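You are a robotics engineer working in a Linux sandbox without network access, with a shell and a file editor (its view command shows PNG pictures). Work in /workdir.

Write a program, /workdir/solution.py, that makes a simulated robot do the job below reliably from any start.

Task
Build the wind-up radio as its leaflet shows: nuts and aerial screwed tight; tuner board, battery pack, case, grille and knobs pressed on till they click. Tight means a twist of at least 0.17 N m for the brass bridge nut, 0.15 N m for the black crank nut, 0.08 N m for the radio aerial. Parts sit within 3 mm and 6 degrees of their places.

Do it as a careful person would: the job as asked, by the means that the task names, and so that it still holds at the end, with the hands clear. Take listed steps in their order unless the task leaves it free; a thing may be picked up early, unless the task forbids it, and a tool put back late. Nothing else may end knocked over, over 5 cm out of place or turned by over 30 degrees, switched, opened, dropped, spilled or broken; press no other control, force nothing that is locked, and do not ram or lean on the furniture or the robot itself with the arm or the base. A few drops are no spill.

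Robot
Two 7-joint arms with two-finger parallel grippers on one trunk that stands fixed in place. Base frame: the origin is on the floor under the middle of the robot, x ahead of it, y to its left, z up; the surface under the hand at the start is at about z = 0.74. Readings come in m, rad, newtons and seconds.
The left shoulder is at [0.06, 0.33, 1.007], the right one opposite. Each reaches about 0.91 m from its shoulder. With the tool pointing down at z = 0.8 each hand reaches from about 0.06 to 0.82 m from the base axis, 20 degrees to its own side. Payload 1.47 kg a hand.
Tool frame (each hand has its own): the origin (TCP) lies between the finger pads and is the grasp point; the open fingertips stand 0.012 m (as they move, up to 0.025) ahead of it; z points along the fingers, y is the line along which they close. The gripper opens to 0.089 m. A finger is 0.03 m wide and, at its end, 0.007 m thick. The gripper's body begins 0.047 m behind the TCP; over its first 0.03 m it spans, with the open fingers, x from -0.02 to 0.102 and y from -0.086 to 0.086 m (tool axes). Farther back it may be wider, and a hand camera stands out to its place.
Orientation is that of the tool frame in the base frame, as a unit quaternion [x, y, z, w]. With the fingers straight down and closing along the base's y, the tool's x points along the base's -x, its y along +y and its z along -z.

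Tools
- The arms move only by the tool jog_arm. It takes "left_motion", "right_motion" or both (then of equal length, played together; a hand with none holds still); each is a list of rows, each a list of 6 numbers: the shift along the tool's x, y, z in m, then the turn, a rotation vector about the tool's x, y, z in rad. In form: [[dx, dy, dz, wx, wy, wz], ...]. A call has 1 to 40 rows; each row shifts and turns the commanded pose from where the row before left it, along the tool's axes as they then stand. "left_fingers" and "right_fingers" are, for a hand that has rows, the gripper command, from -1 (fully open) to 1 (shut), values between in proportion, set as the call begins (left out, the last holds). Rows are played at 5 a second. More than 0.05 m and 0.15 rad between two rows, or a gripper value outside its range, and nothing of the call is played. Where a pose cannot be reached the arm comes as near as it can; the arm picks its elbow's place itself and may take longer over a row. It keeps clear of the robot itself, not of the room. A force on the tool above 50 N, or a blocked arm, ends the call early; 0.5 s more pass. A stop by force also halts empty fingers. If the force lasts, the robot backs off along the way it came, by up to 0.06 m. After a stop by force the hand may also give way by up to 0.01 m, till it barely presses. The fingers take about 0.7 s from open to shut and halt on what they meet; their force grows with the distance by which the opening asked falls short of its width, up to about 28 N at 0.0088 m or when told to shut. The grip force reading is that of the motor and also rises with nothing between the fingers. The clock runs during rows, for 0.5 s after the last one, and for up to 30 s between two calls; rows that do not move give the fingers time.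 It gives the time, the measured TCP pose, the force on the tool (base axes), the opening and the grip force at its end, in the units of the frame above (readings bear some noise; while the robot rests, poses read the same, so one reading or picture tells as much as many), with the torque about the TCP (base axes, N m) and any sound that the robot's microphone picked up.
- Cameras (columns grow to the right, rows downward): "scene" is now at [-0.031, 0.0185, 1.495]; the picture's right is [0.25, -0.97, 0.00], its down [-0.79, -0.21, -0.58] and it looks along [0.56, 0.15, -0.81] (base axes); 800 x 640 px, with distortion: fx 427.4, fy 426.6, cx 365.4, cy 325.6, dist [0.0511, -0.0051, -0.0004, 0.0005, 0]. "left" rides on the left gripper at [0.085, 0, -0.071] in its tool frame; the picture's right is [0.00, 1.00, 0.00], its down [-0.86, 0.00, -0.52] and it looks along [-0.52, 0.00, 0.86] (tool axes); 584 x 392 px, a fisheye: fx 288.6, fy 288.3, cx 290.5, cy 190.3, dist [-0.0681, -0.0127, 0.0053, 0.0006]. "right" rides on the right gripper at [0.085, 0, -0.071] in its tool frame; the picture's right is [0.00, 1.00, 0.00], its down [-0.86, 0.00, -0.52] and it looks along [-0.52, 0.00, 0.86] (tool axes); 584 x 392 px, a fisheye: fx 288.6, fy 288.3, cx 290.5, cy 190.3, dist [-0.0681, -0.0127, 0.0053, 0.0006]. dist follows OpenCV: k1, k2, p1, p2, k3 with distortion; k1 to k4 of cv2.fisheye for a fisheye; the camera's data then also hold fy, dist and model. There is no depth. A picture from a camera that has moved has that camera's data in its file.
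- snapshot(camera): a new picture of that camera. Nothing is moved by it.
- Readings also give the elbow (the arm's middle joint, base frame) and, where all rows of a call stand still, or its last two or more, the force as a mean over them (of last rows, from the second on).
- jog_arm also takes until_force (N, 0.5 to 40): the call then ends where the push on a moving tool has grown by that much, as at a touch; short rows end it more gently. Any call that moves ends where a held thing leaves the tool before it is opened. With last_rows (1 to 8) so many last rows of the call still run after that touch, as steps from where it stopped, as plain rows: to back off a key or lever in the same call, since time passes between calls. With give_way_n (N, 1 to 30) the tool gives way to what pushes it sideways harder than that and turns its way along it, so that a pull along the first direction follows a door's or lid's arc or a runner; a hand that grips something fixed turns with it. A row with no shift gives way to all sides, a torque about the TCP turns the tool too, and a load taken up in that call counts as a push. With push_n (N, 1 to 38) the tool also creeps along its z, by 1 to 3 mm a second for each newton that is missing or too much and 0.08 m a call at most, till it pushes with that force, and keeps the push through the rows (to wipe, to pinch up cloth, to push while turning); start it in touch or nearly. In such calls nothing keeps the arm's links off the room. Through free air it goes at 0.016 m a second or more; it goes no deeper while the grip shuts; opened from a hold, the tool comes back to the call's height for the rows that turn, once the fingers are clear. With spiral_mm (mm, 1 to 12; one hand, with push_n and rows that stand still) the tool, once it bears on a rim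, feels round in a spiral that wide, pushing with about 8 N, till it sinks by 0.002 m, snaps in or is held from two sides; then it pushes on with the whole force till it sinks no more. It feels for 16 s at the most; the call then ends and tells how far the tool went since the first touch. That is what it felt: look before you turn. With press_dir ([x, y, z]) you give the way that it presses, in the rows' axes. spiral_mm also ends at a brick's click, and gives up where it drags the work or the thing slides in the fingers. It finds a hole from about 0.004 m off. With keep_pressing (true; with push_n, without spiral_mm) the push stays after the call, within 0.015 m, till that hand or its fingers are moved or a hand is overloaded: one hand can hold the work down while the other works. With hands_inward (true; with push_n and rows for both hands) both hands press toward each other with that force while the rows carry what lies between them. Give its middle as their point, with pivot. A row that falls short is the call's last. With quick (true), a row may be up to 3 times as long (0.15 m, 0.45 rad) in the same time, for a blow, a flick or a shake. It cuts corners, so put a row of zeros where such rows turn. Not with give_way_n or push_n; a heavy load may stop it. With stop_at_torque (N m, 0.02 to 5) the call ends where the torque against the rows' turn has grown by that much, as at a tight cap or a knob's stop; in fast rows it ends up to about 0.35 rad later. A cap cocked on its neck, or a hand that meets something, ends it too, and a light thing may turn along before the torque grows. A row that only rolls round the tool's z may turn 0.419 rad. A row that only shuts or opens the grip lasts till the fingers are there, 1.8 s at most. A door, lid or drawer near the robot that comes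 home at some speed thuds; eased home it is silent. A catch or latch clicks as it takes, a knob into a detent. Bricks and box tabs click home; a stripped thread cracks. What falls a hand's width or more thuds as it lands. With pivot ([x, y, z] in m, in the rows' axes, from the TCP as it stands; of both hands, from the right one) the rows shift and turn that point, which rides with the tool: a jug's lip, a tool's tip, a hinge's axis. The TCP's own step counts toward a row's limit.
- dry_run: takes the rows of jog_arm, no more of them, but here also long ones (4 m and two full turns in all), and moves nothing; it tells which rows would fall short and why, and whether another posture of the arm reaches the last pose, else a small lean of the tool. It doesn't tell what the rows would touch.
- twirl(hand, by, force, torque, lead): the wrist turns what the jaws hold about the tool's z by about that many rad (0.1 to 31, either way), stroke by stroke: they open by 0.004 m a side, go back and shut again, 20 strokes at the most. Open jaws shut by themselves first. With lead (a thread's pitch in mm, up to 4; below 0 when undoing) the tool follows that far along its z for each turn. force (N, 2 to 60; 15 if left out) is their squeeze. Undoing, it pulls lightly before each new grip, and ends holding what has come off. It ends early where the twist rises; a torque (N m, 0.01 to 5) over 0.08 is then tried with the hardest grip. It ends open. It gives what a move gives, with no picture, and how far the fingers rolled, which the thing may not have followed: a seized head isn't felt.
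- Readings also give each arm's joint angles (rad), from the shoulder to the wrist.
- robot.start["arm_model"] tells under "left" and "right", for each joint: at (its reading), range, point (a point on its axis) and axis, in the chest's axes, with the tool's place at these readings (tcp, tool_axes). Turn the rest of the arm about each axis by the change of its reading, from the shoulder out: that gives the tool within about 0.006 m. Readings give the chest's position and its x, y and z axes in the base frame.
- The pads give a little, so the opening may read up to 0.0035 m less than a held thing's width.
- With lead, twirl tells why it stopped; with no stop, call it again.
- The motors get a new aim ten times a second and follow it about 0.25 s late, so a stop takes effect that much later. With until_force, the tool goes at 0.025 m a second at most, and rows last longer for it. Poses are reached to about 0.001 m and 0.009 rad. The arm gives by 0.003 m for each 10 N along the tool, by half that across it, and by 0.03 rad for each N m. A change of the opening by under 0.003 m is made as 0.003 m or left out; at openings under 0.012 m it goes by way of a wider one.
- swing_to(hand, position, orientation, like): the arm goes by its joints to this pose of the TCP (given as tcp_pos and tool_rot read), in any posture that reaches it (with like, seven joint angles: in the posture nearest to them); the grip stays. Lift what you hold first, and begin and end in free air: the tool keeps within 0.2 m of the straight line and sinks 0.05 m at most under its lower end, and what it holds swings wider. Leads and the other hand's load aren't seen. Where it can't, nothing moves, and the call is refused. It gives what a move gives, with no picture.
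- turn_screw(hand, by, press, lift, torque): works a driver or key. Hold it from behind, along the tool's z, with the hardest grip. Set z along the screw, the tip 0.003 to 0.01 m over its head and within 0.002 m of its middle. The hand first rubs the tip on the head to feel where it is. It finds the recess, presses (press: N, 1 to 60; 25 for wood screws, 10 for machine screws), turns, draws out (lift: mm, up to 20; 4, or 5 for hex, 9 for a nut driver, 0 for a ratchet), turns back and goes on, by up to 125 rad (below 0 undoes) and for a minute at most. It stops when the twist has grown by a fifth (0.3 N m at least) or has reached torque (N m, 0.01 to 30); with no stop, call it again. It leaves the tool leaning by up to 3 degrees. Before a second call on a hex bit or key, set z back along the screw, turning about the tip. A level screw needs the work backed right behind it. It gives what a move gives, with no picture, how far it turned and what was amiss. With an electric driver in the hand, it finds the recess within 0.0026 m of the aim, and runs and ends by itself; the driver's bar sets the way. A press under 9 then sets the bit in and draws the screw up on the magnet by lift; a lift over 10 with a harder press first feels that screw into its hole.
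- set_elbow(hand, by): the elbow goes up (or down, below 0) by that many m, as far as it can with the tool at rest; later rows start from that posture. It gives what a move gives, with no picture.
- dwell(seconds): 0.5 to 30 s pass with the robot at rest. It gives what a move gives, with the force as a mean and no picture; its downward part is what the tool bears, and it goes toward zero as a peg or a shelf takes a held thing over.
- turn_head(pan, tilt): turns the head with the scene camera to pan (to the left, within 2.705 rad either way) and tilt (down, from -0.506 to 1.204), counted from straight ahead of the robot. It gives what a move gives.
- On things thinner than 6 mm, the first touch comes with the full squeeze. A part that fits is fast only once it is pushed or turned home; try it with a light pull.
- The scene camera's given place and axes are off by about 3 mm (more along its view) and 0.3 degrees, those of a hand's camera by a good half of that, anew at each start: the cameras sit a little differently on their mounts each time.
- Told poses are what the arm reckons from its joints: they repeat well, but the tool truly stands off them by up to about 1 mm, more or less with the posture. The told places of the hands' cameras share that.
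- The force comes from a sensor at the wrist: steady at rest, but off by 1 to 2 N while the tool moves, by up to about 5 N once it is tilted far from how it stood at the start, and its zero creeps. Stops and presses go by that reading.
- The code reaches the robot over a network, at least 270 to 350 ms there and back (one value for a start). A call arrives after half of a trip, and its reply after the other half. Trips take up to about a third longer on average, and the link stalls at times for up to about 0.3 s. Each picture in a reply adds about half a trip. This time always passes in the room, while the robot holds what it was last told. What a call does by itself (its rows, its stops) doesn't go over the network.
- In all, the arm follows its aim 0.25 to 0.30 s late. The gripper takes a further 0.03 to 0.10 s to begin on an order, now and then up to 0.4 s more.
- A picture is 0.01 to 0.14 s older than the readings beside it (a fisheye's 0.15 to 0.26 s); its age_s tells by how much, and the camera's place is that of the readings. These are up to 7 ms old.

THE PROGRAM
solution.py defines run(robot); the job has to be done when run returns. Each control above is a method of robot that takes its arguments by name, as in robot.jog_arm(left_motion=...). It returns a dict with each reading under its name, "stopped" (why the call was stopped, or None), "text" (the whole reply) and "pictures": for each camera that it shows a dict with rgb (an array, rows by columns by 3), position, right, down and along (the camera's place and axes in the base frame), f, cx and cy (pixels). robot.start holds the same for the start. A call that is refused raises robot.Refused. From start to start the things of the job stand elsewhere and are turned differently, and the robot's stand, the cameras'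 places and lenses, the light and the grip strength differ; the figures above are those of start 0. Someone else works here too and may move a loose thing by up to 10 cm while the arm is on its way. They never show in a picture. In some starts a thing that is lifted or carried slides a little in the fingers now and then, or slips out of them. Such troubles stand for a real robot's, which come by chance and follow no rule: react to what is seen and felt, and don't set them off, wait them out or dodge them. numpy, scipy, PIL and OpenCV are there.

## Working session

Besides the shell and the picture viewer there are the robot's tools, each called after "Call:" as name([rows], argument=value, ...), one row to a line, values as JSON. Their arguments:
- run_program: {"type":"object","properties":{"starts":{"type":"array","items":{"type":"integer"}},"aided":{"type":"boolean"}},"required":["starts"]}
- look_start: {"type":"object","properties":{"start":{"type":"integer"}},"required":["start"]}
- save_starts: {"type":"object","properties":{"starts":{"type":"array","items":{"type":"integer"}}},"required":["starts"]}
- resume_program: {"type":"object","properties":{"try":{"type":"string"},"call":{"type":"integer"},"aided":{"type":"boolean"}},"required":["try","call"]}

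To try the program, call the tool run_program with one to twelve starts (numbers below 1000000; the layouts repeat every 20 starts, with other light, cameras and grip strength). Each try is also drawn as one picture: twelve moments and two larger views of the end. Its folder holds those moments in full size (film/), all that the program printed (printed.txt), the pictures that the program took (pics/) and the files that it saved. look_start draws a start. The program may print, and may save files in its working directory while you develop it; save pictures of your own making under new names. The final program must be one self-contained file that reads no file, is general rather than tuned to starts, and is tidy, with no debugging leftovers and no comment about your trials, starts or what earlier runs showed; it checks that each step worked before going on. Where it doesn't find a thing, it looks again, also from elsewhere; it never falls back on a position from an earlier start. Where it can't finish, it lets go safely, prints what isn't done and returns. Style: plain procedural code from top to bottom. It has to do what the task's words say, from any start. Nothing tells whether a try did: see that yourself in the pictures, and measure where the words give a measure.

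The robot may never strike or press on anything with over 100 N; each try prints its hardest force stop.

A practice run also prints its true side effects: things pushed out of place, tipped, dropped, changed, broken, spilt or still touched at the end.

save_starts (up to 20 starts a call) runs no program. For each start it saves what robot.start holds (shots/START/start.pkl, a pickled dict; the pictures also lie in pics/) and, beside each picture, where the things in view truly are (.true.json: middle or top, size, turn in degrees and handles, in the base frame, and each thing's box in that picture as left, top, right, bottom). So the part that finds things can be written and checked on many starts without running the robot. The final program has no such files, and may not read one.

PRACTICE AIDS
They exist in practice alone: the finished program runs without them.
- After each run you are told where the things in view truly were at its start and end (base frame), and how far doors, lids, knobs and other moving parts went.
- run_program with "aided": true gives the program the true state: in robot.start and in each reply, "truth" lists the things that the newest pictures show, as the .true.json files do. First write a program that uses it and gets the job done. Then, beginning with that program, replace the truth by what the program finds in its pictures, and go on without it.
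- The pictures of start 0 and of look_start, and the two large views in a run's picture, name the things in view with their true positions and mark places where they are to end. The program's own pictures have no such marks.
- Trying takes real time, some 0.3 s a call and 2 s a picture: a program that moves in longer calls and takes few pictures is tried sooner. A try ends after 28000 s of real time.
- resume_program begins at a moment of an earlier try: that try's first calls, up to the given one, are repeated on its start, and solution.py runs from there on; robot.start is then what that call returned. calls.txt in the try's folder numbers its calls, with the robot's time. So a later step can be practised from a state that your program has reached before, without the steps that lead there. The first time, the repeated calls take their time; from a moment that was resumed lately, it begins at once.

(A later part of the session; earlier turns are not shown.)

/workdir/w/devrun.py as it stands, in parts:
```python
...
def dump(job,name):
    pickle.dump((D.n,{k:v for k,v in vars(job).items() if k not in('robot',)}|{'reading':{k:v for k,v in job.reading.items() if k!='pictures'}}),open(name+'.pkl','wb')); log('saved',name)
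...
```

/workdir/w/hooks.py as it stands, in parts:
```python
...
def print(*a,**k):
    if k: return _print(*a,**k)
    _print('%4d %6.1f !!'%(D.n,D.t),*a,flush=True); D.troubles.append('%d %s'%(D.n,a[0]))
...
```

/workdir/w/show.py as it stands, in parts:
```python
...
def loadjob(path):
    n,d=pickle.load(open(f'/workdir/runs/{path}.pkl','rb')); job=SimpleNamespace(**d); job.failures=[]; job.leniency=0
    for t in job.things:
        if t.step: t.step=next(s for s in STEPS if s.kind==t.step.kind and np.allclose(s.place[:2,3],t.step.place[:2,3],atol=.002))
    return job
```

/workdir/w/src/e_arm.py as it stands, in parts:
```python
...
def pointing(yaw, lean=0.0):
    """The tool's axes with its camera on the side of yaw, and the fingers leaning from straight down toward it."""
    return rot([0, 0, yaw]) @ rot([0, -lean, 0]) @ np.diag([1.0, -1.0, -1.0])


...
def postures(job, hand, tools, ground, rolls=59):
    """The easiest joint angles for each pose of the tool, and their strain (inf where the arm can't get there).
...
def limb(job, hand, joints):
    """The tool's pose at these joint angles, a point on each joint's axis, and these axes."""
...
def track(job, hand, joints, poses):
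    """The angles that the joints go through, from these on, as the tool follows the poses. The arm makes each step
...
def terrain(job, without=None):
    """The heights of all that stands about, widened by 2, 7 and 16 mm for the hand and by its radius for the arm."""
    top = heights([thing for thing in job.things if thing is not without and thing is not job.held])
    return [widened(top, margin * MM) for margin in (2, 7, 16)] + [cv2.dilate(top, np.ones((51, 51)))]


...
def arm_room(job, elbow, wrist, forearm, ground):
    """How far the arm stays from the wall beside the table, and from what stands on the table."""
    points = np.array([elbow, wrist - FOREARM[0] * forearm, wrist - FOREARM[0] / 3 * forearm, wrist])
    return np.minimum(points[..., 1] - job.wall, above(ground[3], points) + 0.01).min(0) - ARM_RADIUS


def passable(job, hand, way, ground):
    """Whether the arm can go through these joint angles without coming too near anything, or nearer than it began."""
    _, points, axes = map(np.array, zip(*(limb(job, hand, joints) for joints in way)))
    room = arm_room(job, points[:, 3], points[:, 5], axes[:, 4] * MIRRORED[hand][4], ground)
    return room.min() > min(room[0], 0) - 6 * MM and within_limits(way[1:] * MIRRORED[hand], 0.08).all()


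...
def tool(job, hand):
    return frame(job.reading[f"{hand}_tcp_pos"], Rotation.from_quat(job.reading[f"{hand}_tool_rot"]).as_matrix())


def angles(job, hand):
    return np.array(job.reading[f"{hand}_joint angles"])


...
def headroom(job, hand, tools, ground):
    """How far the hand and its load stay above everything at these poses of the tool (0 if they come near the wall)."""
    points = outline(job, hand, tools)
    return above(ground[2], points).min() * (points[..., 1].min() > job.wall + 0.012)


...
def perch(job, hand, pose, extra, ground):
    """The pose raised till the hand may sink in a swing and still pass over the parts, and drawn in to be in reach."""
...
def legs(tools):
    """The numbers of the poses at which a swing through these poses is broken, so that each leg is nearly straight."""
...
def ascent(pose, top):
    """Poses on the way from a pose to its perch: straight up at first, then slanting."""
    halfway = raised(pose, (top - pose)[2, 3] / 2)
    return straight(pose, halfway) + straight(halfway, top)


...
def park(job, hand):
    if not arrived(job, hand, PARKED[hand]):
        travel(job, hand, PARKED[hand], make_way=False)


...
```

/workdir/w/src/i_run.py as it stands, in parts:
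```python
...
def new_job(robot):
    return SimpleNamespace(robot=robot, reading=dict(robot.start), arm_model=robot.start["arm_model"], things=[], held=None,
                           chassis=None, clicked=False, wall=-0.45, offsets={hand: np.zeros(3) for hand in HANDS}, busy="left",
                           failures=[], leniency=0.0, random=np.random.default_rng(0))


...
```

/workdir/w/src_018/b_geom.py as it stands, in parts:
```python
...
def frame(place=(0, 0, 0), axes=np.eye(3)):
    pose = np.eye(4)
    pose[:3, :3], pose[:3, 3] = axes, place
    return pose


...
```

```bash
cd /workdir/runs; grep -B10 -A6 -m1 "POSTURE" 024_start60/log.txt | cut -c1-300; echo; for s in 60 67 68 70 89; do grep -B3 -A2 REFUSED 024_start$s/log.txt | cut -c1-140 | grep -v "^--" | head -14; echo; done
```

```text
  65  148.5  . jog_arm right motion=1 fingers=-1.0 [390.3 -67.8 806.9] F [0.0, 0.2, -0.1] Tz 0.0 w88.8 
  67  151.2  . jog_arm right motion=7 [398.  -76.9 850.7] F [0.0, 0.3, -0.2] Tz 0.01 w88.8 
  71  158.3  . jog_arm right motion=19 [ 397.5 -102.9  850.1] F [0.6, -0.2, -0.1] Tz 0.02 w88.8 
  74  161.6  . jog_arm right motion=2 [ 398.1 -103.5  926.9] F [0.8, -0.1, 0.1] Tz 0.02 w88.8 
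  75  166.6  . swing_to right  [376.2 -89.6 926.1] F [0.0, -0.2, -0.1] Tz 0.01 w88.8 
  77  168.6  . jog_arm right motion=4 [375.  -90.4 850.3] F [0.0, -0.3, 0.0] Tz 0.02 w88.8 
  79  170.0 recognised dynamo[380. -93. 754.] tilt90 c1.5 s0.39?; missing []
  79  170.0 plan dynamo[380. -93. 754.] tilt90 c1.5 s0.39 left cost 9.9  w28 th60 tip[-4.  0. 12.] pick -30 put 45 tilt15 [ 0.38 -0.09] 11s
  80  183.7  . jog_arm left motion=1 fingers=0.153 [ 200.1  600.2 1120.1] F [-0.1, -0.2, 0.3] Tz 0.0 w37.2 
  81  185.0  . jog_arm right motion=2 [375.9 -89.7 926.7] F [0.0, -0.4, 0.2] Tz 0.02 w88.8 
  82  187.1 POSTURE right [ 0.07 -0.63  0.01  1.8  -0.05  1.22  0.08] [ 0.72 -0.41 -0.18  2.34 -0.26  0.88 -1.56]
  82  187.1  . swing_to right  [ 448.  -134.  1038.6] F [-0.1, -0.5, -0.2] Tz 0.03 w88.8 the right forearm leant on something, up to 16 N | stopped (right hand): the arm was blocked (forearm on something outside); the commanded pose is now the measured one
  83  190.5  . swing_to right  [ 450.  -180.1 1042.5] F [0.0, 0.0, 0.2] Tz 0.01 w88.8 the right forearm leant on something, up to 8 N
  84  192.2  . swing_to right  [ 439.4 -310.4 1350.9] F [-0.6, -0.9, 0.4] Tz 0.1 w88.8 
  85  195.3  . swing_to left  [ 503.7   66.7 1004.4] F [-0.8, 0.5, 0.4] Tz -0.03 w37.2 
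  86  197.1  . swing_to left  [ 378.5 -117.8  938.4] F [-0.3, 0.3, 0.4] Tz -0.01 w37.2 
  88  199.6  . jog_arm left motion=6 [ 379.4 -117.5  798.6] F [-0.3, 0.2, 0.3] Tz -0.02 w37.2 

 799 1448.6  . jog_arm left motion=1 fingers=-0.743 [529.5 255.  866.8] F [-0.5, -0.6, 0.1] Tz 0.02 w77.6 
 800 1450.0  . jog_arm left motion=2 [529.1 254.4 926. ] F [-0.8, -0.6, -0.1] Tz 0.01 w77.6 
 801 1453.5  . swing_to left  [ 598.9  256.  1038. ] F [-0.7, -0.2, -0.5] Tz 0.05 w77.6 
 802 1453.5 REFUSED swing_to it found no way there; nothing moved
 803 1456.9  . swing_to left  [ 449.   299.2 1045.7] F [-0.6, -0.2, 0.2] Tz 0.02 w77.6 
 804 1460.0  . swing_to left  [ 561.6  236.8 1099. ] F [-1.2, -0.1, 0.1] Tz 0.05 w77.6 
 805 1460.0 REFUSED swing_to it found no way there; nothing moved
 807 1464.3  . jog_arm left motion=13 [287.1 291.5 807.7] F [-0.6, -0.2, 0.5] Tz 0.02 w77.6 
 809 1465.6 refit crank[300. 294. 755.] tilt0 c0.7 s0.58 [0.6 0.4 0. ]
 812 1472.3  . jog_arm left motion=1 fingers=1.0 [288.8 291.3 759.9] F [-0.6, -0.5, 0.3] Tz 0.03 w67.2 
 813 1473.8  . jog_arm left motion=3 [289.1 291.7 784.6] F [-0.4, -0.5, -0.3] Tz 0.02 w67.2 
 814 1476.4  . jog_arm left motion=4 [288.2 291.1 930.9] F [-0.4, 0.0, -0.4] Tz 0.03 w67.2 
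 815 1476.4 REFUSED swing_to it found no way there; nothing moved
 816 1476.4 REFUSED swing_to it found no way there; nothing moved

 529  989.3  . jog_arm left motion=1 fingers=1.0 [274.7 227.9 767.7] F [0.2, -0.1, 2.0] Tz 0.03 w64.3 
 530  990.9  . jog_arm left motion=3 [275.3 228.  792.3] F [-0.1, 0.0, 0.5] Tz 0.03 w64.3 
 531  992.7  . jog_arm left motion=4 [275.  229.3 937.8] F [-0.3, 0.2, 0.7] Tz 0.03 w64.3 
 532  992.7 REFUSED swing_to it found no way there; nothing moved
 534 1001.3  . jog_arm left motion=34 [450.2 298.9 946.5] F [-0.3, 0.1, 0.5] Tz 0.0 w64.3 
 534 1001.3 !! tuner: the hand found no way

 968 1764.9  . jog_arm right motion=1 fingers=1.0 [517.3  -6.4 774.6] F [-1.6, -1.0, -0.8] Tz -0.08 w17.2 
 969 1766.4  . jog_arm right motion=3 [517.7  -6.5 801.3] F [-1.6, -0.1, -1.1] Tz -0.04 w16.0 
 970 1768.5  . jog_arm right motion=4 [498.2 -20.1 952.8] F [-1.7, -0.5, -0.8] Tz -0.09 w16.0 
 971 1768.5 REFUSED swing_to it found no way there; nothing moved
 973 1776.0  . jog_arm right motion=28 [ 450.8 -179.2  960.6] F [-1.5, -0.2, -1.1] Tz 0.02 w16.0 
 975 1780.5  . jog_arm right motion=16 [611.9  82.8 881.8] F [-1.6, -0.5, -0.9] Tz -0.15 w16.0 
1252 2296.6  . jog_arm left motion=1 fingers=1.0 [407.5 343.1 768. ] F [-0.9, -1.3, 0.9] Tz -0.07 w24.8 
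1253 2298.1  . jog_arm left motion=3 [407.5 343.5 792.6] F [-0.9, -1.2, 0.7] Tz -0.07 w24.8 
1254 2300.4  . jog_arm left motion=6 [ 407.8  342.2 1008.8] F [-1.0, -1.3, 0.7] Tz -0.07 w24.8 
1255 2300.4 REFUSED swing_to it found no way there; nothing moved
1256 2300.4 REFUSED swing_to it found no way there; nothing moved
1256 2300.4 !! black nut: the hand found no way
1258 2304.3  . jog_arm left motion=8 [407.1 343.  792.8] F [-1.2, -1.3, 0.9] Tz -0.09 w24.8 
1295 2375.4  . jog_arm left motion=1 fingers=1.0 [409.4 344.8 767.7] F [-1.1, -1.3, 0.8] Tz -0.08 w24.8 

  91  190.7  . jog_arm right motion=1 fingers=1.0 [ 726.6 -139.1  776.5] F [-0.1, -0.1, 0.2] Tz 0.01 w27.6 
  92  192.3  . jog_arm right motion=3 [ 726.9 -138.   801.5] F [-0.1, -0.2, -0.8] Tz 0.01 w27.6 
  93  194.3  . jog_arm right motion=4 [ 726.8 -138.4  947.5] F [-0.1, 0.1, -0.2] Tz 0.0 w27.6 
  94  194.3 REFUSED swing_to it found no way there; nothing moved
  96  201.3  . jog_arm right motion=27 [ 450.2 -181.4  951.6] F [-0.2, -0.1, -0.5] Tz 0.0 w27.6 
  98  205.6  . jog_arm right motion=15 [605.2 145.3 822.6] F [-0.5, -0.1, -0.6] Tz 0.01 w27.6 
 566 1046.0  . jog_arm left motion=1 fingers=1.0 [410.6 226.3 765.5] F [-1.4, -2.1, 1.5] Tz 0.21 w64.5 
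 567 1047.6  . jog_arm left motion=3 [410.9 226.1 790.4] F [-0.6, -2.1, 0.3] Tz 0.14 w64.5 
 568 1049.4  . jog_arm left motion=4 [410.  226.5 935.8] F [-1.3, -2.0, 0.1] Tz 0.17 w64.5 
 569 1049.4 REFUSED swing_to it found no way there; nothing moved
 570 1049.4 REFUSED swing_to it found no way there; nothing moved
 570 1049.4 !! tuner: the hand found no way
 572 1052.6  . jog_arm left motion=6 [410.7 224.6 791.5] F [-0.9, -2.2, 0.8] Tz 0.16 w64.5 

 436  801.4  . jog_arm left motion=1 fingers=1.0 [316.3 159.2 770.8] F [-0.6, -0.1, -0.5] Tz 0.01 w28.8 
 437  802.9  . jog_arm left motion=3 [316.2 159.1 796.6] F [-0.4, -0.1, -1.2] Tz 0.03 w28.8 
 438  804.8  . jog_arm left motion=4 [315.8 159.5 941. ] F [-0.3, 0.0, -1.4] Tz 0.02 w28.8 
 439  804.8 REFUSED swing_to it found no way there; nothing moved
 440  804.8 REFUSED swing_to it found no way there; nothing moved
 440  804.8 !! battery: the hand found no way
 442  808.2  . jog_arm left motion=6 [315.9 158.8 795.2] F [-0.3, -0.1, -1.3] Tz 0.03 w28.8 
 482  885.8  . jog_arm left motion=1 fingers=1.0 [317.5 156.5 771.1] F [-0.8, -0.2, -0.5] Tz 0.05 w28.8 
 483  887.3  . jog_arm left motion=3 [317.1 156.3 795.9] F [-0.7, -0.2, -1.4] Tz 0.05 w28.8 
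 484  889.2  . jog_arm left motion=4 [316.  155.5 941.8] F [-0.3, -0.3, -1.3] Tz 0.01 w28.8 
 485  889.2 REFUSED swing_to it found no way there; nothing moved
 486  889.2 REFUSED swing_to it found no way there; nothing moved
 486  889.2 !! battery: the hand found no way
 488  892.5  . jog_arm left motion=6 [318.8 157.  795.6] F [-0.7, -0.2, -1.0] Tz 0.06 w28.8 
```

```bash
cd /workdir/w; cat src/g_look.py; cat src/b_geom.py | sed -n 1,170p
```

```text
# ---------------------------------------------------------------------------------------------------- looking

SURVEY = [("left", 0.37, 0.5), ("left", 0.63, 0.5), ("left", 0.63, 0.24), ("left", 0.37, 0.24),
          ("right", 0.37, -0.3), ("right", 0.63, -0.3), ("right", 0.63, -0.03), ("right", 0.37, -0.03)]
AIM = np.array([-np.sin(0.42), 0, np.cos(0.42)])


def photograph(job, hand):
    act(job, "dwell", seconds=0.5)
    return make_view(job.robot.snapshot(camera=hand)["pictures"][hand], opening(job, hand), job.offsets[hand])


def open_wide(job, hand):
    if opening(job, hand) < OPEN - 2 * MM:
        set_fingers(job, hand, OPEN)


def camera_at(eye, axes):
    """The pose of the tool with these axes that has its camera here."""
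    return frame(eye - axes @ CAMERA[:3, 3], axes)


def look_round(job, place, distance, count, along=np.zeros(3)):
    """Pictures of a place from several sides, taken by the hand that gets there best; if it can, along a given line."""
    ground = terrain(job)
    ways = list(itertools.product(np.arange(12) * np.pi / 6, (-0.25, 0.1, 0.5, 0.9), (0, 0.05, 0.11)))
    tools = np.array([camera_at(place - (distance + more) * pointing(yaw, lean) @ AIM, pointing(yaw, lean)) for yaw, lean, more in ways])
    eyes = placed(tools, CAMERA[None, :3, 3])[:, 0]
    hidden = (above(ground[0], place + np.linspace(0.25, 1, 16)[:, None, None] * (eyes - place)) < 0).any(0)
    cost = crowding(job, frame([0, 0, -0.02]) @ tools, OPEN, ground) + 4 * hidden + [20 * more for _, _, more in ways]
    cost += 0.3 * job.random.random(len(cost)) - 12 * np.minimum(np.abs(unit(eyes - place) @ along), 0.6)
    costs = [cost + postures(job, hand, tools, ground)[1] for hand in HANDS]
    side = np.argmin([np.sort(np.minimum(cost, 20))[:20].mean() - 0.5 * (hand == job.busy) for hand, cost in zip(HANDS, costs)])
    hand, cost, views = HANDS[side], costs[side], []
    open_wide(job, hand)
    while len(views) < count and np.isfinite(cost.min()):
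        turn = 3 - np.trace(tools[:, :3, :3] @ tool(job, hand)[:3, :3].T, axis1=1, axis2=2)
        best = (cost + 0.2 * turn).argmin()
        try:
            travel(job, hand, tools[best])
            views.append(photograph(job, hand))
            cost += 8 * np.exp(-(length(unit(eyes - place) - unit(eyes[best] - place)) / 0.6) ** 2)
        except Trouble:
            cost[length(eyes - eyes[best]) < 0.06] = np.inf
        cost[best] = np.inf
    if not views:
        raise Trouble("no hand gets to where it could see the place")
    return views


def missing(job):
    """The kinds of the parts whose whereabouts aren't known."""
    kinds = [step.kind for step in STEPS]
    for thing in job.things:
        if thing.kind in kinds:
            kinds.remove(thing.kind)
    return kinds


def loose(job):
    return [thing for thing in job.things if thing.kind not in ("chassis", "rack", "leaflet") and not thing.step]


def on_radio(job, thing):
    return (np.abs(carry(inverse(job.chassis.pose), middle(thing.kind, thing.pose))[:2]) < SHAPES["chassis"][0, 5:7]).all()


def bare(job):
    """The cells of the ground over which no loose part is known to lie."""
    return heights(loose(job)) < TABLE + MM


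def forget(job, things):
    job.things = [thing for thing in job.things if not any(thing is other for other in things)]


def recognise(job, views, allowed, leniency, hints=()):
    """Looks in the views for the missing parts, for as long as more of them turn up."""
    hints = [*hints, *(("aerial", rack.pose @ AERIAL_IN_RACK) for rack in job.things if rack.kind == "rack")]
    hints = [(kind, pose) for kind, pose in hints if allowed[cells(middle(kind, pose))]]
    for view in views:
        study(view, job.table, job.things)
    for count in (4, 10, 10):
        wanted = missing(job)
        if identify(wanted, views, allowed & bare(job), job.things, count, hints, -leniency) == wanted and count > 4:
            break
        hints = []


def examine(job, place, radius, leniency=0.0):
    """Looks closely at all that lies about a place."""
    views = look_round(job, place, 0.13 + 1.1 * radius, 3)
    near = [thing for thing in loose(job) if length((middle(thing.kind, thing.pose) - place)[:2]) < radius]
    forget(job, near)
    known = len(job.things)
    allowed = job.open_ground & (length(GROUND - place[:2]) < radius + 0.01)
    recognise(job, views, allowed, leniency, [(thing.kind, thing.pose) for thing in near])
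    for thing in job.things[known:]:
        thing.sure = length((middle(thing.kind, thing.pose) - place)[:2]) < 0.07
        if thing.kind == "battery" and thing.sure and not find_contacts(job, thing, views):
            thing.sure = find_contacts(job, thing, look_round(job, middle("battery", thing.pose), 0.16, 2, thing.pose[:3, 2]))


def find_contacts(job, battery, views):
    """Turns the battery's pose end for end if the contacts are at its other end. Tells whether the views are clear.

    The contacts show as two spots that are less green than the end's middle."""
    screens = screens_near("battery", battery.pose, [thing for thing in job.things if thing is not battery])
    slips = np.array(list(itertools.product(np.arange(-3, 3.1, 0.5), np.arange(-2, 2.1, 0.5), (-2, 0, 2)))) * MM
    spots, vote = slips[:, None] + np.outer([-7, 7, -1.5, 0, 1.5], [0, MM, 0]), 0.0
    for view, side in itertools.product(views, (-1, 1)):
        end = battery.pose @ frame(MIDDLES["battery"] * (1 + side))
        facing = side * end[:3, 2] @ unit(view.eye - end[:3, 3])
        if facing > 0.2 and unhidden(view, carry(end, spots[len(spots) // 2]), view.screens + screens).all():
            greenness = cv2.GaussianBlur(np.log((view.rgb[..., 1] + 0.03) / (view.rgb[..., 0] + 0.03)), (0, 0), 0.7)
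            green = sample(greenness, pixels(view, carry(end, spots)))
            vote += side * (facing - 0.2) * np.sign((green[:, 2:].min(1) - green[:, :2].max(1)).max() - 0.11)
    if vote < 0:
        battery.pose = turned(battery.pose, np.pi * battery.pose[:3, 0], middle("battery", battery.pose))
    return abs(vote) > 0.1


def survey(job, afresh):
    """Takes pictures all over the table, from above; afresh, it takes them from other places than before."""
    views = []
    for hand, x, y in SURVEY:
        eye = [x, y, 1.1] + bool(afresh) * job.random.uniform([-0.07, -0.07, -0.03], [0.03, 0.07, 0])
        tools = np.array([camera_at(eye, pointing(yaw, lean)) for yaw in (0, -0.3, 0.3) for lean in (0.54, 0.35, 0.15)])
        strain = postures(job, hand, tools, terrain(job))[1] + 0.5 * np.arange(len(tools))
        open_wide(job, hand)
        travel(job, hand, tools[strain.argmin()])
        views.append(photograph(job, hand))
        views[-1].hand = hand
    return views


def find_furnishings(job, views):
    """Checks the cameras' places, and finds the table and the large things on it."""
    for hand in HANDS:
        own = [view for view in views if view.hand == hand]
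        error = np.median([camera_error(view) for view in own], 0)
        job.offsets[hand] = job.offsets[hand] + error
        for view in own:
            view.eye = view.eye + view.tool[:3, :3] @ error
    job.table, job.things = find_table(views), []
    job.wall = GROUND[job.table][:, 1].min() - 0.035
    for view in views:
        study(view, job.table, [])
    identify(["leaflet"], views, job.table, job.things, 2)
    job.open_ground = open_ground(job.table, job.things[0] if job.things else None)
    if "chassis" in identify(["case", "chassis", "rack"], views, job.open_ground, job.things, 2):
        raise Trouble("the chassis wasn't found")
    job.chassis = next(thing for thing in job.things if thing.kind == "chassis")
    job.chassis.sure = True


def find_parts(job, views, allowed):
    """Finds the missing parts in the survey's pictures, and looks closely where those leave a doubt."""
    unvisited = allowed.copy()
    for _ in range(4):
        for leniency in (0.0, 0.8):
            recognise(job, views, unvisited, leniency)
        for thing in loose(job):
            thing.sure = thing.sure or credible(thing, 0.5) and tilt(thing.pose) < 0.02 and thing.kind != "battery"
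        places = [middle(thing.kind, thing.pose) for thing in loose(job) if not thing.sure and not credible(thing, 0.7)]
        places = [place for place in places if unvisited[cells(place)]] or [
            place + 0.015 * UP for kind in dict.fromkeys(missing(job))
            for place in likely_places(kind, views, unvisited & bare(job), job.things, 1)[:1]]
        for place in places:
            if unvisited[cells(place)]:
                examine(job, place, 0.05)
                unvisited &= length(GROUND - place[:2]) > 0.04
        if not missing(job):
            return


def look_elsewhere(job, thing):
    """Makes sure that a part that is hard to make out was rightly recognised: if its like lies elsewhere, it wasn't."""
    views = survey(job, True)
    forget(job, [thing])
    find_parts(job, views, job.open_ground & (length(GROUND - middle(thing.kind, thing.pose)[:2]) > 0.04))
    if thing.kind in missing(job):
        job.things.append(thing)


def find(job, kind):
    """A loose part of this kind whose pose is well known; one that lies on the radio comes first. One that is gone
    is looked for nearby, then everywhere, then nearby again with less evidence asked for."""
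    place = None
    for attempt in range(6):
        things = [thing for thing in loose(job) if thing.kind == kind]
        doubtful = [thing for thing in things if not thing.sure]
        if doubtful or kind in missing(job) and place is not None and attempt % 2 == 0:
            place = middle(kind, doubtful[0].pose) if doubtful else place
            for radius in (0.05, 0.13):
                examine(job, place, radius + RADII[kind] * (kind in ("case", "bridge")), job.leniency)
                if kind not in missing(job):
                    break
                job.leniency = min(job.leniency + 0.3, 1.4)
        elif things and (kind not in missing(job) or attempt > 3):
            return max(things, key=lambda thing: on_radio(job, thing))
        else:
            find_parts(job, survey(job, True), job.open_ground)
    raise Trouble(f"the {kind} wasn't found")

# ---------------------------------------------------------------------------------------------------- geometry


def rot(vector):
    return Rotation.from_rotvec(vector).as_matrix()


def rotvec(matrix):
    return Rotation.from_matrix(matrix[:3, :3]).as_rotvec()


def frame(place=(0, 0, 0), axes=np.eye(3)):
    pose = np.eye(4)
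    pose[:3, :3], pose[:3, 3] = axes, place
    return pose


def inverse(pose):
    return frame(-pose[:3, :3].T @ pose[:3, 3], pose[:3, :3].T)


def carry(pose, points):
    return np.asarray(points) @ pose[:3, :3].T + pose[:3, 3]


def shifted(pose, by):
    return frame(pose[:3, 3] + by, pose[:3, :3])


def raised(pose, by):
    return shifted(pose, by * UP)


def turned(pose, vector, about):
    turn = rot(vector)
    return frame(turn @ (pose[:3, 3] - about) + about, turn @ pose[:3, :3])


def length(vectors):
    return np.linalg.norm(vectors, axis=-1)


def unit(vectors):
    return vectors / (length(vectors)[..., None] + 1e-12)


def tilt(pose):
    return np.arccos(np.clip(pose[2, 2], -1, 1))


def slab(start, step, low, high):
    first, second = (low - start) / step, (high - start) / step
    return np.minimum(first, second), np.maximum(first, second)


def cast(solids, starts, directions):
    """How far each ray goes until it meets a solid (inf where it doesn't), and that solid's stuff."""
    boxy, x, y, z0, z1, a, b, stuff = solids.T
    ox, oy, oz = starts[..., 0:1] - x, starts[..., 1:2] - y, starts[..., 2:3]
    dx, dy, dz = (directions[..., i:i + 1] + 1e-9 for i in range(3))
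    slope = np.where(boxy, 0, (b - a) / (z1 - z0))
    radius, growth = a + slope * (oz - z0), slope * dz
    square, mixed = dx * dx + dy * dy - growth * growth + 1e-12, ox * dx + oy * dy - radius * growth
    spread = mixed * mixed - square * (ox * ox + oy * oy - radius * radius)
    root = np.sqrt(np.maximum(spread, 0))
    enter, leave = (-mixed - root) / square, (-mixed + root) / square
    enter = np.where(spread < 0, np.inf, np.where((square < 0) & (growth < 0), -np.inf, enter))
    leave = np.where((square < 0) & (growth > 0), np.inf, leave)
    if boxy.any():
        (x_in, x_out), (y_in, y_out) = slab(ox, dx, -a, a), slab(oy, dy, -b, b)
        enter, leave = np.where(boxy, np.maximum(x_in, y_in), enter), np.where(boxy, np.minimum(x_out, y_out), leave)
    z_in, z_out = slab(oz, dz, z0, z1)
    enter, leave = np.maximum(enter, z_in), np.minimum(leave, z_out)
    distance = np.where((enter <= leave) & (leave > 0), enter, np.inf)
    return distance.min(-1), stuff[distance.argmin(-1)].astype(int)


def cast_at(solids, pose, starts, directions):
    return cast(solids, carry(inverse(pose), starts), directions @ pose[:3, :3])


def clearance(solids, points):
    """About how far each point is from the nearest solid (below 0 inside it)."""
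    boxy, x, y, z0, z1, a, b, _ = solids.T
    dx, dy, z = np.abs(points[..., 0:1] - x), np.abs(points[..., 1:2] - y), points[..., 2:3]
    aside = np.where(boxy, np.maximum(dx - a, dy - b), np.hypot(dx, dy) - a - (b - a) * np.clip((z - z0) / (z1 - z0), 0, 1))
    return np.maximum(aside, np.maximum(z0 - z, z - z1)).min(-1)


def edges(solids, step, eye=None):
    """Points along the solids' edges and the edges' directions; with an eye also the outlines of round sides."""
    points, directions = [], []

    def line(start, end):
        count = int(np.clip(length(np.subtract(end, start)) / step, 1, 40))
        points.append(start + (np.arange(count)[:, None] + 0.5) / count * np.subtract(end, start))
        directions.append(np.tile(unit(np.subtract(end, start)), (count, 1)))

    for boxy, x, y, z0, z1, a, b, _ in solids.astype(float):
        if boxy:
            corners = [(x - a, y - b), (x + a, y - b), (x + a, y + b), (x - a, y + b)]
            for here, there in zip(corners, corners[1:] + corners[:1]):
                line((*here, z0), (*there, z0))
                line((*here, z1), (*there, z1))
                line((*here, z0), (*here, z1))
            continue
        for radius, z in ((a, z0), (b, z1)):
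            angle = np.linspace(0, 2 * np.pi, int(np.clip(2 * np.pi * radius / step, 8, 60)), endpoint=False)
            cos, sin, zero = np.cos(angle), np.sin(angle), 0 * angle
            points.append(np.stack([x + radius * cos, y + radius * sin, z + zero], 1))
            directions.append(np.stack([-sin, cos, zero], 1))
        if eye is not None:
            ratio = (a + (b - a) * (eye[2] - z0) / (z1 - z0)) / np.hypot(eye[0] - x, eye[1] - y)
            for side in (-1, 1) if abs(ratio) < 1 else ():
                angle = np.arctan2(eye[1] - y, eye[0] - x) + side * np.arccos(ratio)
                cos, sin = 1.002 * np.cos(angle), 1.002 * np.sin(angle)
                line((x + a * cos, y + a * sin, z0), (x + b * cos, y + b * sin, z1))
    return np.concatenate(points), np.concatenate(directions)


HULLS = {kind: edges(solids, 4 * MM)[0] for kind, solids in SHAPES.items()}
MIDDLES = {kind: (hull.min(0) + hull.max(0)) / 2 for kind, hull in HULLS.items()}
RADII = {kind: length(hull - MIDDLES[kind]).max() for kind, hull in HULLS.items()}
ROUND = {kind for kind, solids in SHAPES.items() if not solids[:, :3].any()}


def middle(kind, pose):
    return carry(pose, MIDDLES[kind])


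def bottom(kind, pose):
    return carry(pose, HULLS[kind])[:, 2].min()


def resting(kind, axes, place, floor):
    """The pose with these axes, the middle over the place and the lowest point on the floor."""
    pose = frame(-axes @ MIDDLES[kind] + [place[0], place[1], 0], axes)
    return raised(pose, floor - bottom(kind, pose))


CAMERA = frame([0.0851, 0, -0.0712], rot([0, -0.5434, 0]) @ rot([0, 0, np.pi / 2]))


def tip_reach(width):
    """How far the fingertips stand ahead of the tool's origin at this opening."""
    return 0.025 - 0.013 * ((width - 0.012) / 0.077) ** 2


def fingers(width):
    """The two fingers as solids in the tool's frame."""
    half, tip = width / MM / 2, tip_reach(width) / MM
    return np.array([solid for side in (-1, 1) for solid in (
        block("black", 29.4, 7.8, tip - 38.5, tip - 2.1, y=side * (half + 4.1)),
        block("black", 20, 4.5, tip - 40, tip - 13, y=side * (half + 10.2)))])


def knuckles(width):
    """What lies behind the fingers, generously, as solids in the tool's frame."""
    half, tip = width / MM / 2, tip_reach(width) / MM
    return np.array([block("white", 50, 110, -80, -44)] + [solid for side in (-1, 1) for solid in (
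        block("black", 31, 22, -70, tip - 38, y=side * (half + 11)),
        block("black", 24, 42, -70, tip - 50, y=side * (half + 35)))])
```

```bash
cd /workdir/w; cat > t50.py <<'E'
from fake import *
np.set_printoptions(precision=2,suppress=True,linewidth=170)
for p in ('024_start64/s15','024_start67/end','024_start76/end','024_start60/s1'):
    job=loadjob(p); g=terrain(job); print(p,'wall',job.wall)
    for h in HANDS:
        j=angles(job,h); T=tool(job,h); _,P,A=limb(job,h,j)
        print(h,j,T[:3,3],T[:3,2],'room',arm_room(job,P[3],P[5],A[4]*MIRRORED[h][4],g), 'easiest',postures(job,h,T[None],g))
        top=perch(job,h,T,0,g); W=track(job,h,j,ascent(T,top)); print('  top',top[:3,3],W[-1],passable(job,h,W,g))
print(job.arm_model['right'])
E
python3 t50.py; grep -h "leant" ../runs/0[12]*/log.txt | cut -c1-200 | head -20
```

```text
024_start64/s15 wall -0.6110000000000001
left [-0.67  0.62  1.06  1.89 -0.64  1.01 -3.04] [0.58 0.2  0.86] [ 0.01  0.   -1.  ] room 0.20198897747743866 easiest (array([[ 1.02,  0.5 , -0.87,  1.91,  0.47,  0.94,  2.5 ]]), array([0.37]))
  top [0.58 0.2  0.94] [-0.78  0.57  1.24  1.8  -0.59  1.2  -3.07] False
right [ 0.07 -0.62  0.01  1.8  -0.05  1.22  0.07] [ 0.44 -0.31  1.35] [ 0.68  0.   -0.73] room 0.19097594303679905 easiest (array([[ 0.12, -0.62, -0.02,  1.8 , -0.08,  1.22,  0.1 ]]), array([0.]))
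  top [ 0.44 -0.31  1.35] [ 0.07 -0.62  0.01  1.8  -0.05  1.22  0.07] True
024_start67/end wall -0.45899999999999996
left [-2.07 -0.94  1.48  1.88 -2.2  -1.46  2.34] [0.45 0.3  0.95] [ 0. -0. -1.] room 0.27308022268108917 easiest (array([[ 0.2 , -0.24, -0.11,  2.35, -0.03,  1.02,  0.1 ]]), array([0.]))
  top [0.45 0.3  0.95] [-2.06 -0.93  1.48  1.88 -2.2  -1.46  2.34] False
right [ 0.07 -0.62  0.01  1.8  -0.05  1.22  0.07] [ 0.44 -0.31  1.35] [ 0.68  0.   -0.73] room 0.03928761391541365 easiest (array([[ 0.12, -0.63, -0.02,  1.8 , -0.08,  1.22,  0.1 ]]), array([0.]))
  top [ 0.44 -0.31  1.35] [ 0.07 -0.63  0.01  1.8  -0.05  1.22  0.07] True
024_start76/end wall -0.45899999999999996
left [ 0.03 -0.16 -0.13  2.24  0.04  0.99 -0.65] [0.5  0.37 0.97] [ 0.09 -0.05 -1.  ] room 0.3967170518312602 easiest (array([[-0.31, -0.17,  0.19,  2.24,  0.11,  0.99, -0.7 ]]), array([0.]))
  top [0.5  0.37 1.  ] [ 0.03 -0.19 -0.13  2.17  0.04  1.08 -0.64] True
right [ 0.07 -0.63  0.01  1.8  -0.05  1.22  0.08] [ 0.44 -0.31  1.35] [ 0.68  0.   -0.73] room 0.03904219087818191 easiest (array([[ 0.12, -0.63, -0.01,  1.8 , -0.08,  1.22,  0.1 ]]), array([0.]))
  top [ 0.44 -0.31  1.35] [ 0.07 -0.63  0.01  1.8  -0.05  1.22  0.08] True
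024_start60/s1 wall -0.44
left [ 0.53 -0.04 -0.13  2.57 -0.07  0.57 -2.42] [0.42 0.18 0.82] [ 0.05  0.02 -1.  ] room 0.19057685759666249 easiest (array([[ 0.79, -0.04, -0.39,  2.57, -0.1 ,  0.57, -2.4 ]]), array([0.]))
  top [0.42 0.18 0.94] [ 0.53 -0.27 -0.12  2.43 -0.08  0.95 -2.41] True
right [ 0.02 -0.63  0.03  1.8  -0.01  1.22  0.04] [ 0.44 -0.31  1.35] [ 0.68  0.   -0.73] room 0.029544388639121913 easiest (array([[-0.08, -0.63,  0.08,  1.8 ,  0.05,  1.22,  0.  ]]), array([0.]))
  top [ 0.44 -0.31  1.35] [ 0.02 -0.63  0.03  1.8  -0.01  1.22  0.05] True
{'at': [0.74368, -0.21241, -0.07453, 1.775, -0.01536, 1.57848, -2.47121], 'range': [[-3.05433, 3.05433], [-2.02458, 2.05949], [-3.05433, 3.05433], [-0.05236, 3.15905], [-3.05433, 3.05433], [-1.65806, 3.10669], [-3.05433, 3.05433]], 'point': [[0.06, -0.33, 0.0], [0.06, -0.33, 0.0], [0.0145, -0.3718, 0.2864], [0.0548, -0.3401, 0.2975], [0.3234, -0.1285, 0.3776], [0.3234, -0.1285, 0.3776], [0.3829, -0.0813, 0.2805]], 'axis': [[0.0, 0.0, 1.0], [-0.677, 0.736, 0.0], [-0.1552, -0.1428, 0.9775], [-0.6216, 0.7832, 0.0157], [0.7834, 0.6215, 0.0076], [-0.6216, 0.7834, 0.0003], [-0.0002, 0.0002, -1.0]], 'slides': [False, False, False, False, False, False, False], 'tcp': [0.3829, -0.0812, 0.1308], 'tool_axes': [[-1.0, -0.0004, 0.0002], [-0.0004, 1.0, 0.0002], [-0.0002, 0.0002, -1.0]]}
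   1    3.9  . jog_arm right motion=29 [ 403.9 -202.9 1153.2] F [-0.1, -0.1, 0.2] Tz -0.01 w88.8 the right forearm leant on something, up to 12 N | stops so far: 1 | stopped in row 12 (right hand): th
   2    3.4  . jog_arm right motion=27 [ 400.7 -220.6 1102.9] F [-0.4, 0.5, -0.1] Tz -0.03 w88.8 the right forearm leant on something, up to 27 N | stops so far: 1 | stopped in row 7 (right hand): the
   3    4.0  . jog_arm right motion=28 [ 412.4 -172.5 1120.2] F [0.0, -0.2, 0.1] Tz 0.0 w88.7 the right forearm leant on something, up to 55 N | hardest press of base, trunk or arm so far: 54 N | stop
  89  196.5  . jog_arm right motion=28 [ 356.  -180.9 1070.1] F [-0.2, -0.2, -0.1] Tz -0.01 w88.7 the right forearm leant on something, up to 45 N | hardest press of base, trunk or arm so far: 54 N | 
1641 2778.1  . swing_to right  [ 259.7 -232.  1005.8] F [-1.0, -0.4, 0.4] Tz -0.01 w88.9 the right forearm leant on something, up to 16 N
1644 2782.3  . swing_to right  [ 574.7 -232.5  976.1] F [-0.9, -0.2, 0.0] Tz -0.02 w88.9 the right forearm leant on something, up to 8 N
2063 3483.2  . swing_to right  [ 261.7 -270.5 1032.2] F [-0.3, -0.5, 0.3] Tz 0.0 w88.9 the right forearm leant on something, up to 16 N | stops so far: 1 | stopped (right hand): the arm was blocked (f
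2065 3485.0  . jog_arm right motion=3 [ 249.8 -269.6 1009.6] F [-0.4, -0.3, 0.5] Tz 0.0 w88.9 the right forearm leant on something, up to 16 N | stops so far: 1
2068 3489.2  . swing_to right  [ 566.9 -347.9  984.8] F [-0.6, -0.3, -0.3] Tz 0.01 w88.9 the right forearm leant on something, up to 15 N | stops so far: 1
 817 1489.4  . jog_arm right motion=6 [ 352.3 -302.4  879. ] F [-0.1, -1.7, 0.2] Tz 0.14 w66.0 the right forearm leant on something, up to 68 N | hardest press of base, trunk or arm so far: 57 N | sto
 819 1491.1  . jog_arm right motion=4 [ 352.5 -303.1  878. ] F [-0.3, -1.8, 0.2] Tz 0.14 w66.0 the right forearm leant on something, up to 48 N | hardest press of base, trunk or arm so far: 57 N | sto
 820 1492.4  . jog_arm right motion=2 [ 352.5 -304.3  943. ] F [0.0, -1.9, 0.3] Tz 0.16 w66.0 the right forearm leant on something, up to 39 N | hardest press of base, trunk or arm so far: 57 N | stop
 826 1505.5  . jog_arm right motion=6 [ 351.5 -301.7  891.8] F [-2.4, -1.3, 1.4] Tz 0.05 w66.0 the right forearm leant on something, up to 63 N | hardest press of base, trunk or arm so far: 57 N | sto
 837 1528.2  . jog_arm right motion=6 [ 341.5 -300.5  863. ] F [-4.9, -0.6, 0.0] Tz -0.08 w66.0 the right forearm leant on something, up to 239 N | hardest press of base, trunk or arm so far: 238 N | 
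 839 1531.1  . jog_arm right motion=4 [ 341.3 -297.8  870. ] F [-1.8, -1.8, 1.2] Tz 0.1 w66.0 the right forearm leant on something, up to 92 N | hardest press of base, trunk or arm so far: 238 N | sto
 561 1035.6  . swing_to right  [ 514.8 -143.  1350.7] F [0.7, -0.9, 1.0] Tz 0.12 w88.8 the right forearm leant on something, up to 111 N | stopped (right hand): the arm was blocked; the commanded pose
   1    3.4  . swing_to right  [ 454.5  -97.4 1284.2] F [-0.3, -0.3, -0.2] Tz 0.03 w88.7 the right forearm leant on something, up to 49 N | stopped (right hand): the arm was blocked (forearm on someth
   3    7.3  . jog_arm right motion=22 [ 385.5 -214.9 1337.6] F [0.1, 0.0, -0.3] Tz 0.01 w88.7 the right forearm leant on something, up to 17 N | stopped in row 14 (right hand): the arm was blocked; t
   1    3.4  . swing_to right  [ 454.5  -97.4 1284.2] F [-0.3, -0.3, -0.2] Tz 0.03 w88.7 the right forearm leant on something, up to 49 N | stopped (right hand): the arm was blocked (forearm on someth
   1    3.4 ## ['t: 3.4', 'the right forearm leant on something, up to 49 N', 'head pan, tilt: [0.333, 0.927]', 'hardest press of base, trunk or arm so far: 48 N', 'stops so far: 1', 'stopped (right h
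```

```bash
cd /workdir/runs; grep -h "dry_run" 02[0-4]*/log.txt | cut -c22- | sed 's/[0-9.]\+/N/g' | sort | uniq -c | sort -rn | head -12 | cut -c1-260; grep -h REFUSED 0[12]*/log.txt | cut -c12- | sed 's/[0-9.]\+/N/g' | sort | uniq -c | sort -rn | head; grep -h "jog_arm" 02[0-4]*/log.txt | sed 's/.* w[0-9.]* //' | sed 's/[0-9.]\+/N/g' | sort | uniq -c | sort -rn | head -30 | cut -c1-240; cat ../w/show.py | head -30
```

```text
      5 n right hand would fall short: row N (row N: the arm would meet the other arm; short by N m and N rad; another posture of the arm reaches the last pose)
      4 n right hand would fall short: row N, N, N, N (row N: the arm would meet the other arm; short by N m and N rad; another posture of the arm reaches the last pose)
      4 n right hand would fall short: row N, N, N (row N: the arm would meet the other arm; short by N m and N rad; no clear posture reaches the last pose from here; it does with the tool turned by [N
      4 n right hand would fall short: row N, N, N (row N: the arm would meet the other arm; short by N m and N rad; another posture of the arm reaches the last pose)
      2 n right hand would fall short: row N, N, N, N (row N: joint N at its end (N is at the shoulder); short by N m and N rad; another posture of the arm reaches the last pose)
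      1 n right hand would fall short: row N, N, N, N, N, N, N (row N: the arm would meet the other arm; short by N m and N rad; another posture of the arm reaches the last pose)
      1 n right hand would fall short: row N, N (row N: the arm would meet the other arm; short by N m and N rad; no clear posture reaches the last pose from here; it does with the tool turned by [N,
      1 n right hand would fall short: row N, N (row N: the arm is stretched; short by N m and N rad; another posture of the arm reaches the last pose)
      1 n right hand would fall short: row N (row N: the arm would meet the other arm; short by N m and N rad; no clear posture reaches the last pose from here; it does with the tool turned by [N, 
      1 n left hand would fall short: row N, N (row N: the arm would meet the other arm; short by N m and N rad; another posture of the arm reaches the last pose)
      1 n left hand would fall short: row N, N (row N: joint N, N at its end (N is at the shoulder); short by N m and N rad; another posture of the arm reaches the last pose)
    118  REFUSED swing_to it found no way there; nothing moved
  14101 
    398 stopped in row N (left hand): touch
    264 stopped in row N (right hand): touch
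     82 heard: snap | stopped in row N (left hand): touch
     57 stopped in row N (left hand): the torque grew by the amount asked; the commanded pose is now the measured one
     26 heard: snap
     14 heard: snap | stopped in row N (right hand): touch
      8 stopped in row N (right hand): the torque grew by the amount asked; the commanded pose is now the measured one
      5 stopped in row N (right hand): the held thing left the tool; the commanded pose is now the measured one
      5 right hand out of reach, approached as far as the arm can: row N (row N: the arm would meet the other arm; short by N m and N rad)
      4 the right tool went since the first touch: [-N, -N, -N] | stopped in row N (right hand): it sank and bears again, or is held from two sides; the commanded pose is now the measured one
      4 the left tool went since the first touch: [-N, N, -N]
      4 heard: thud
      3 the left tool went since the first touch: [-N, N, -N] | stopped in row N (left hand): it sank and bears again, or is held from two sides; the commanded pose is now the measured one
      3 left hand out of reach, approached as far as the arm can: row N (row N: the arm would meet the other arm; short by N m and N rad)
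      2 the right tool went since the first touch: [-N, -N, -N]
      2 stopped in row N (left hand): the held thing left the tool; the commanded pose is now the measured one
      2 heard: thud | stopped in row N (left hand): the held thing left the tool; the commanded pose is now the measured one
      1 the right tool went since the first touch: [N, -N, -N] | stopped in row N (right hand): it sank and bears again, or is held from two sides; the commanded pose is now the measured one
      1 the right tool went since the first touch: [N, -N, -N]
      1 the right tool went since the first touch: [-N, N, -N]
      1 the right forearm leant on something, up to N N | stopped in row N (right hand): the arm was blocked; the commanded pose is now the measured one
      1 the left tool went since the first touch: [N, N, -N] | stopped in row N (left hand): it sank and bears again, or is held from two sides; the commanded pose is now the measured one
      1 the left tool went since the first touch: [N, N, -N]
      1 the left tool went since the first touch: [-N, -N, N] | stopped in row N (left hand): it sank and bears again, or is held from two sides; the commanded pose is now the measured one
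      1 the left tool went since the first touch: [-N, -N, -N] | stopped in row N (left hand): it sank and bears again, or is held from two sides; the commanded pose is now the measured one
      1 right hand out of reach, approached as far as the arm can: row N (row N: the arm would meet the robot's body; short by N m and N rad)
      1 left hand out of reach, approached as far as the arm can: row N (row N: the arm is stretched; short by N m and N rad)
      1 heard: thud, thud
      1 heard: thud | stopped in row N (right hand): the held thing left the tool; the commanded pose is now the measured one
from lib import *
import fnmatch
def loadv(f):
    v,info=pickle.load(open(f,'rb')); v=SimpleNamespace(**v); v.rgb=v.rgb.astype(np.float32)/255; v.grounds={}; return v,info
def draw(v,items,centre=None,half=None,size=480,gamma=.7,dots=True):
    im=(255*np.clip(v.rgb,0,1)**gamma).astype(np.uint8)
    if centre is None: x0=y0=0; z=size/im.shape[1]; W,H=size,int(im.shape[0]*z)
    else:
        c=pixels(v,centre); h=half/length(centre-v.eye)*v.focus[0]; z=size/2/h; x0,y0=c-h; W=H=size
    im=cv2.warpAffine(im,np.array([[z,0,-x0*z],[0,z,-y0*z]],float),(W,H),flags=cv2.INTER_CUBIC)
    cols=[(255,0,255),(0,255,255),(255,255,0),(0,255,0)]
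    for i,(solids,pose) in enumerate(items if dots else []):
        pts,_=edges(solids,.0018,carry(inverse(pose),v.eye)); pts=carry(pose,pts)
        pts=pts[unhidden(v,pts,[*items,v.screens[0]])]
        for p in pixels(v,pts): cv2.circle(im,(int((p[0]-x0)*z*16),int((p[1]-y0)*z*16)),10,cols[i%4],-1,cv2.LINE_AA,4)
    return im
def tile(ims,cols,out):
    H=max(i.shape[0] for i in ims); W=max(i.shape[1] for i in ims); rows=-(-len(ims)//cols); S=np.zeros((rows*H,cols*W,3),np.uint8)
    for k,i in enumerate(ims): S[k//cols*H:k//cols*H+i.shape[0],k%cols*W:k%cols*W+i.shape[1]]=i
    Image.fromarray(S).save(out)
if __name__=='__main__':
    run=sys.argv[1]; opt=dict(a.split('=') for a in sys.argv[2:] if '=' in a); ims=[]; size=int(opt.get('size',440)); half=float(opt.get('half',45))*MM; dots=opt.get('dots','1')=='1'
    for pat in [a for a in sys.argv[2:] if '=' not in a]:
        for f in sorted(glob.glob(f'/workdir/runs/{run}/v/{pat}*.pkl')):
            v,i=loadv(f); c=None
            if 'solids' in i:
                items=[(i['solids'],i['after'] if not isinstance(i['after'],Exception) else i['before'])]
                if i['load']: k,_,h=i['load']; items.append((SHAPES[k],v.tool@h)); c=carry(v.tool@h,[0,0,0.003])
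            elif 'things' in i: items=[(SHAPES[k],P) for k,P in i['things'] if length(P[:2,3]-v.eye[:2])<.35]
            elif 'kind' in i: items=[(SHAPES[i['kind']],i['after'])]; c=middle(i['kind'],i['after'])
```

```bash
cd /workdir/w; cat > exp.py <<'E'
def experiment(robot):
    seed=int(os.getcwd().split('start')[1]); rng=np.random.default_rng(seed)
    job=new_job(robot); job.wall=-.55; g=terrain(job); out=[]
    hand='left' if seed//20%3 else 'right'; other=HANDS[hand=='left']
    flat=[np.full_like(g[0],.86)]*4
    park(job,other)
    while D.t<420 and len(out)<400:
        y=rng.uniform(-.1,.55) if hand=='left' else rng.uniform(-.35,.35)
        T=frame([rng.uniform(.22,.6),y,rng.uniform(.93,1.08)],pointing(rng.uniform(-np.pi,np.pi),rng.uniform(-.7,1.1)))
        (j,),(s,)=postures(job,hand,T[None],g,233)
        if not s<5 or headroom(job,hand,[T],flat)<.01: continue
        if j[5]>.2 and rng.random()<.6: continue
        way=np.linspace(angles(job,hand),j,21); tools=np.array([limb(job,hand,q)[0] for q in way])
        if headroom(job,hand,tools,flat)<0 or not passable(job,hand,way,g): continue
        for n in legs(tools):
            a,t0=angles(job,hand),D.t
            try: act(job,'swing_to',hand=hand,position=tools[n,:3,3].tolist(),orientation=Rotation.from_matrix(tools[n,:3,:3]).as_quat().tolist(),like=way[n].tolist()); r=angles(job,hand)
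            except robot.Refused: r=None
            out.append((hand,a,way[n],r,D.t-t0,job.reading['stopped']))
            if r is None or np.abs(r-way[n]).max()>.6: break
    pickle.dump((out,job.arm_model),open('swings.pkl','wb')); say(len(out),sum(o[3] is None for o in out))
E
python3 - <<'E'
import re
print(open('/workdir/w/lib.py').read()[:1500])
E
```

```text
import glob,sys,os,pickle,json,time
for _f in sorted(glob.glob('/workdir/w/src/*.py')): exec(compile(open(_f).read(),_f,'exec'))
from PIL import Image
from geo import sheet
np.set_printoptions(precision=2,suppress=True,linewidth=170)
def shotview(x,off=np.zeros(3),own=True):
    v=make_view(x['pic'],x['w'],off); v.told=frame(*x['tool']); v.tag=x['tag']; v.name=x['name']; v.hand=x.get('hand'); v.width=x['w']; return v
def truth(s):
    return json.load(open(f'/workdir/shots/{s%20}/pics/000_scene.true.json'))['things']
KIND={'radio chassis':'chassis','spring drum':'drum','cream gear':'cream gear','red gear':'red gear','small dynamo':'dynamo','white spacer':'spacer','blue gear bridge':'bridge','small loudspeaker':'speaker','yellow crank':'crank','brass bridge nut':'brass nut','tuner board':'tuner','green battery pack':'battery','teal radio case':'case','speaker grille':'grille'}
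def truepose(t):
    k=KIND[t['name']]; R=rot([0,0,np.radians(t['yaw'])]); return k,frame(np.array(t['centre'])-R@MIDDLES[k],R)
def overlay(v,items,z=3,pad=12,gamma=.7,crop=True,size=None):
    im=(255*np.clip(v.rgb,0,1)**gamma).astype(np.uint8); P=[]
    for solids,pose in items:
        pts,_=edges(solids,.0015,carry(inverse(pose),v.eye)); pts=carry(pose,pts)
        pts=pts[unhidden(v,pts,[(solids,pose)])]; P.append(pixels(v,pts))
    P=np.concatenate(P) if P else np.zeros((0,2)); x0=y0=0
    if crop and len(P):
        c=(P.min(0)+P.max(0))/2; h=(P.max(0)-P.min(0))/2+pad
        if size: h=h.max()*np
```

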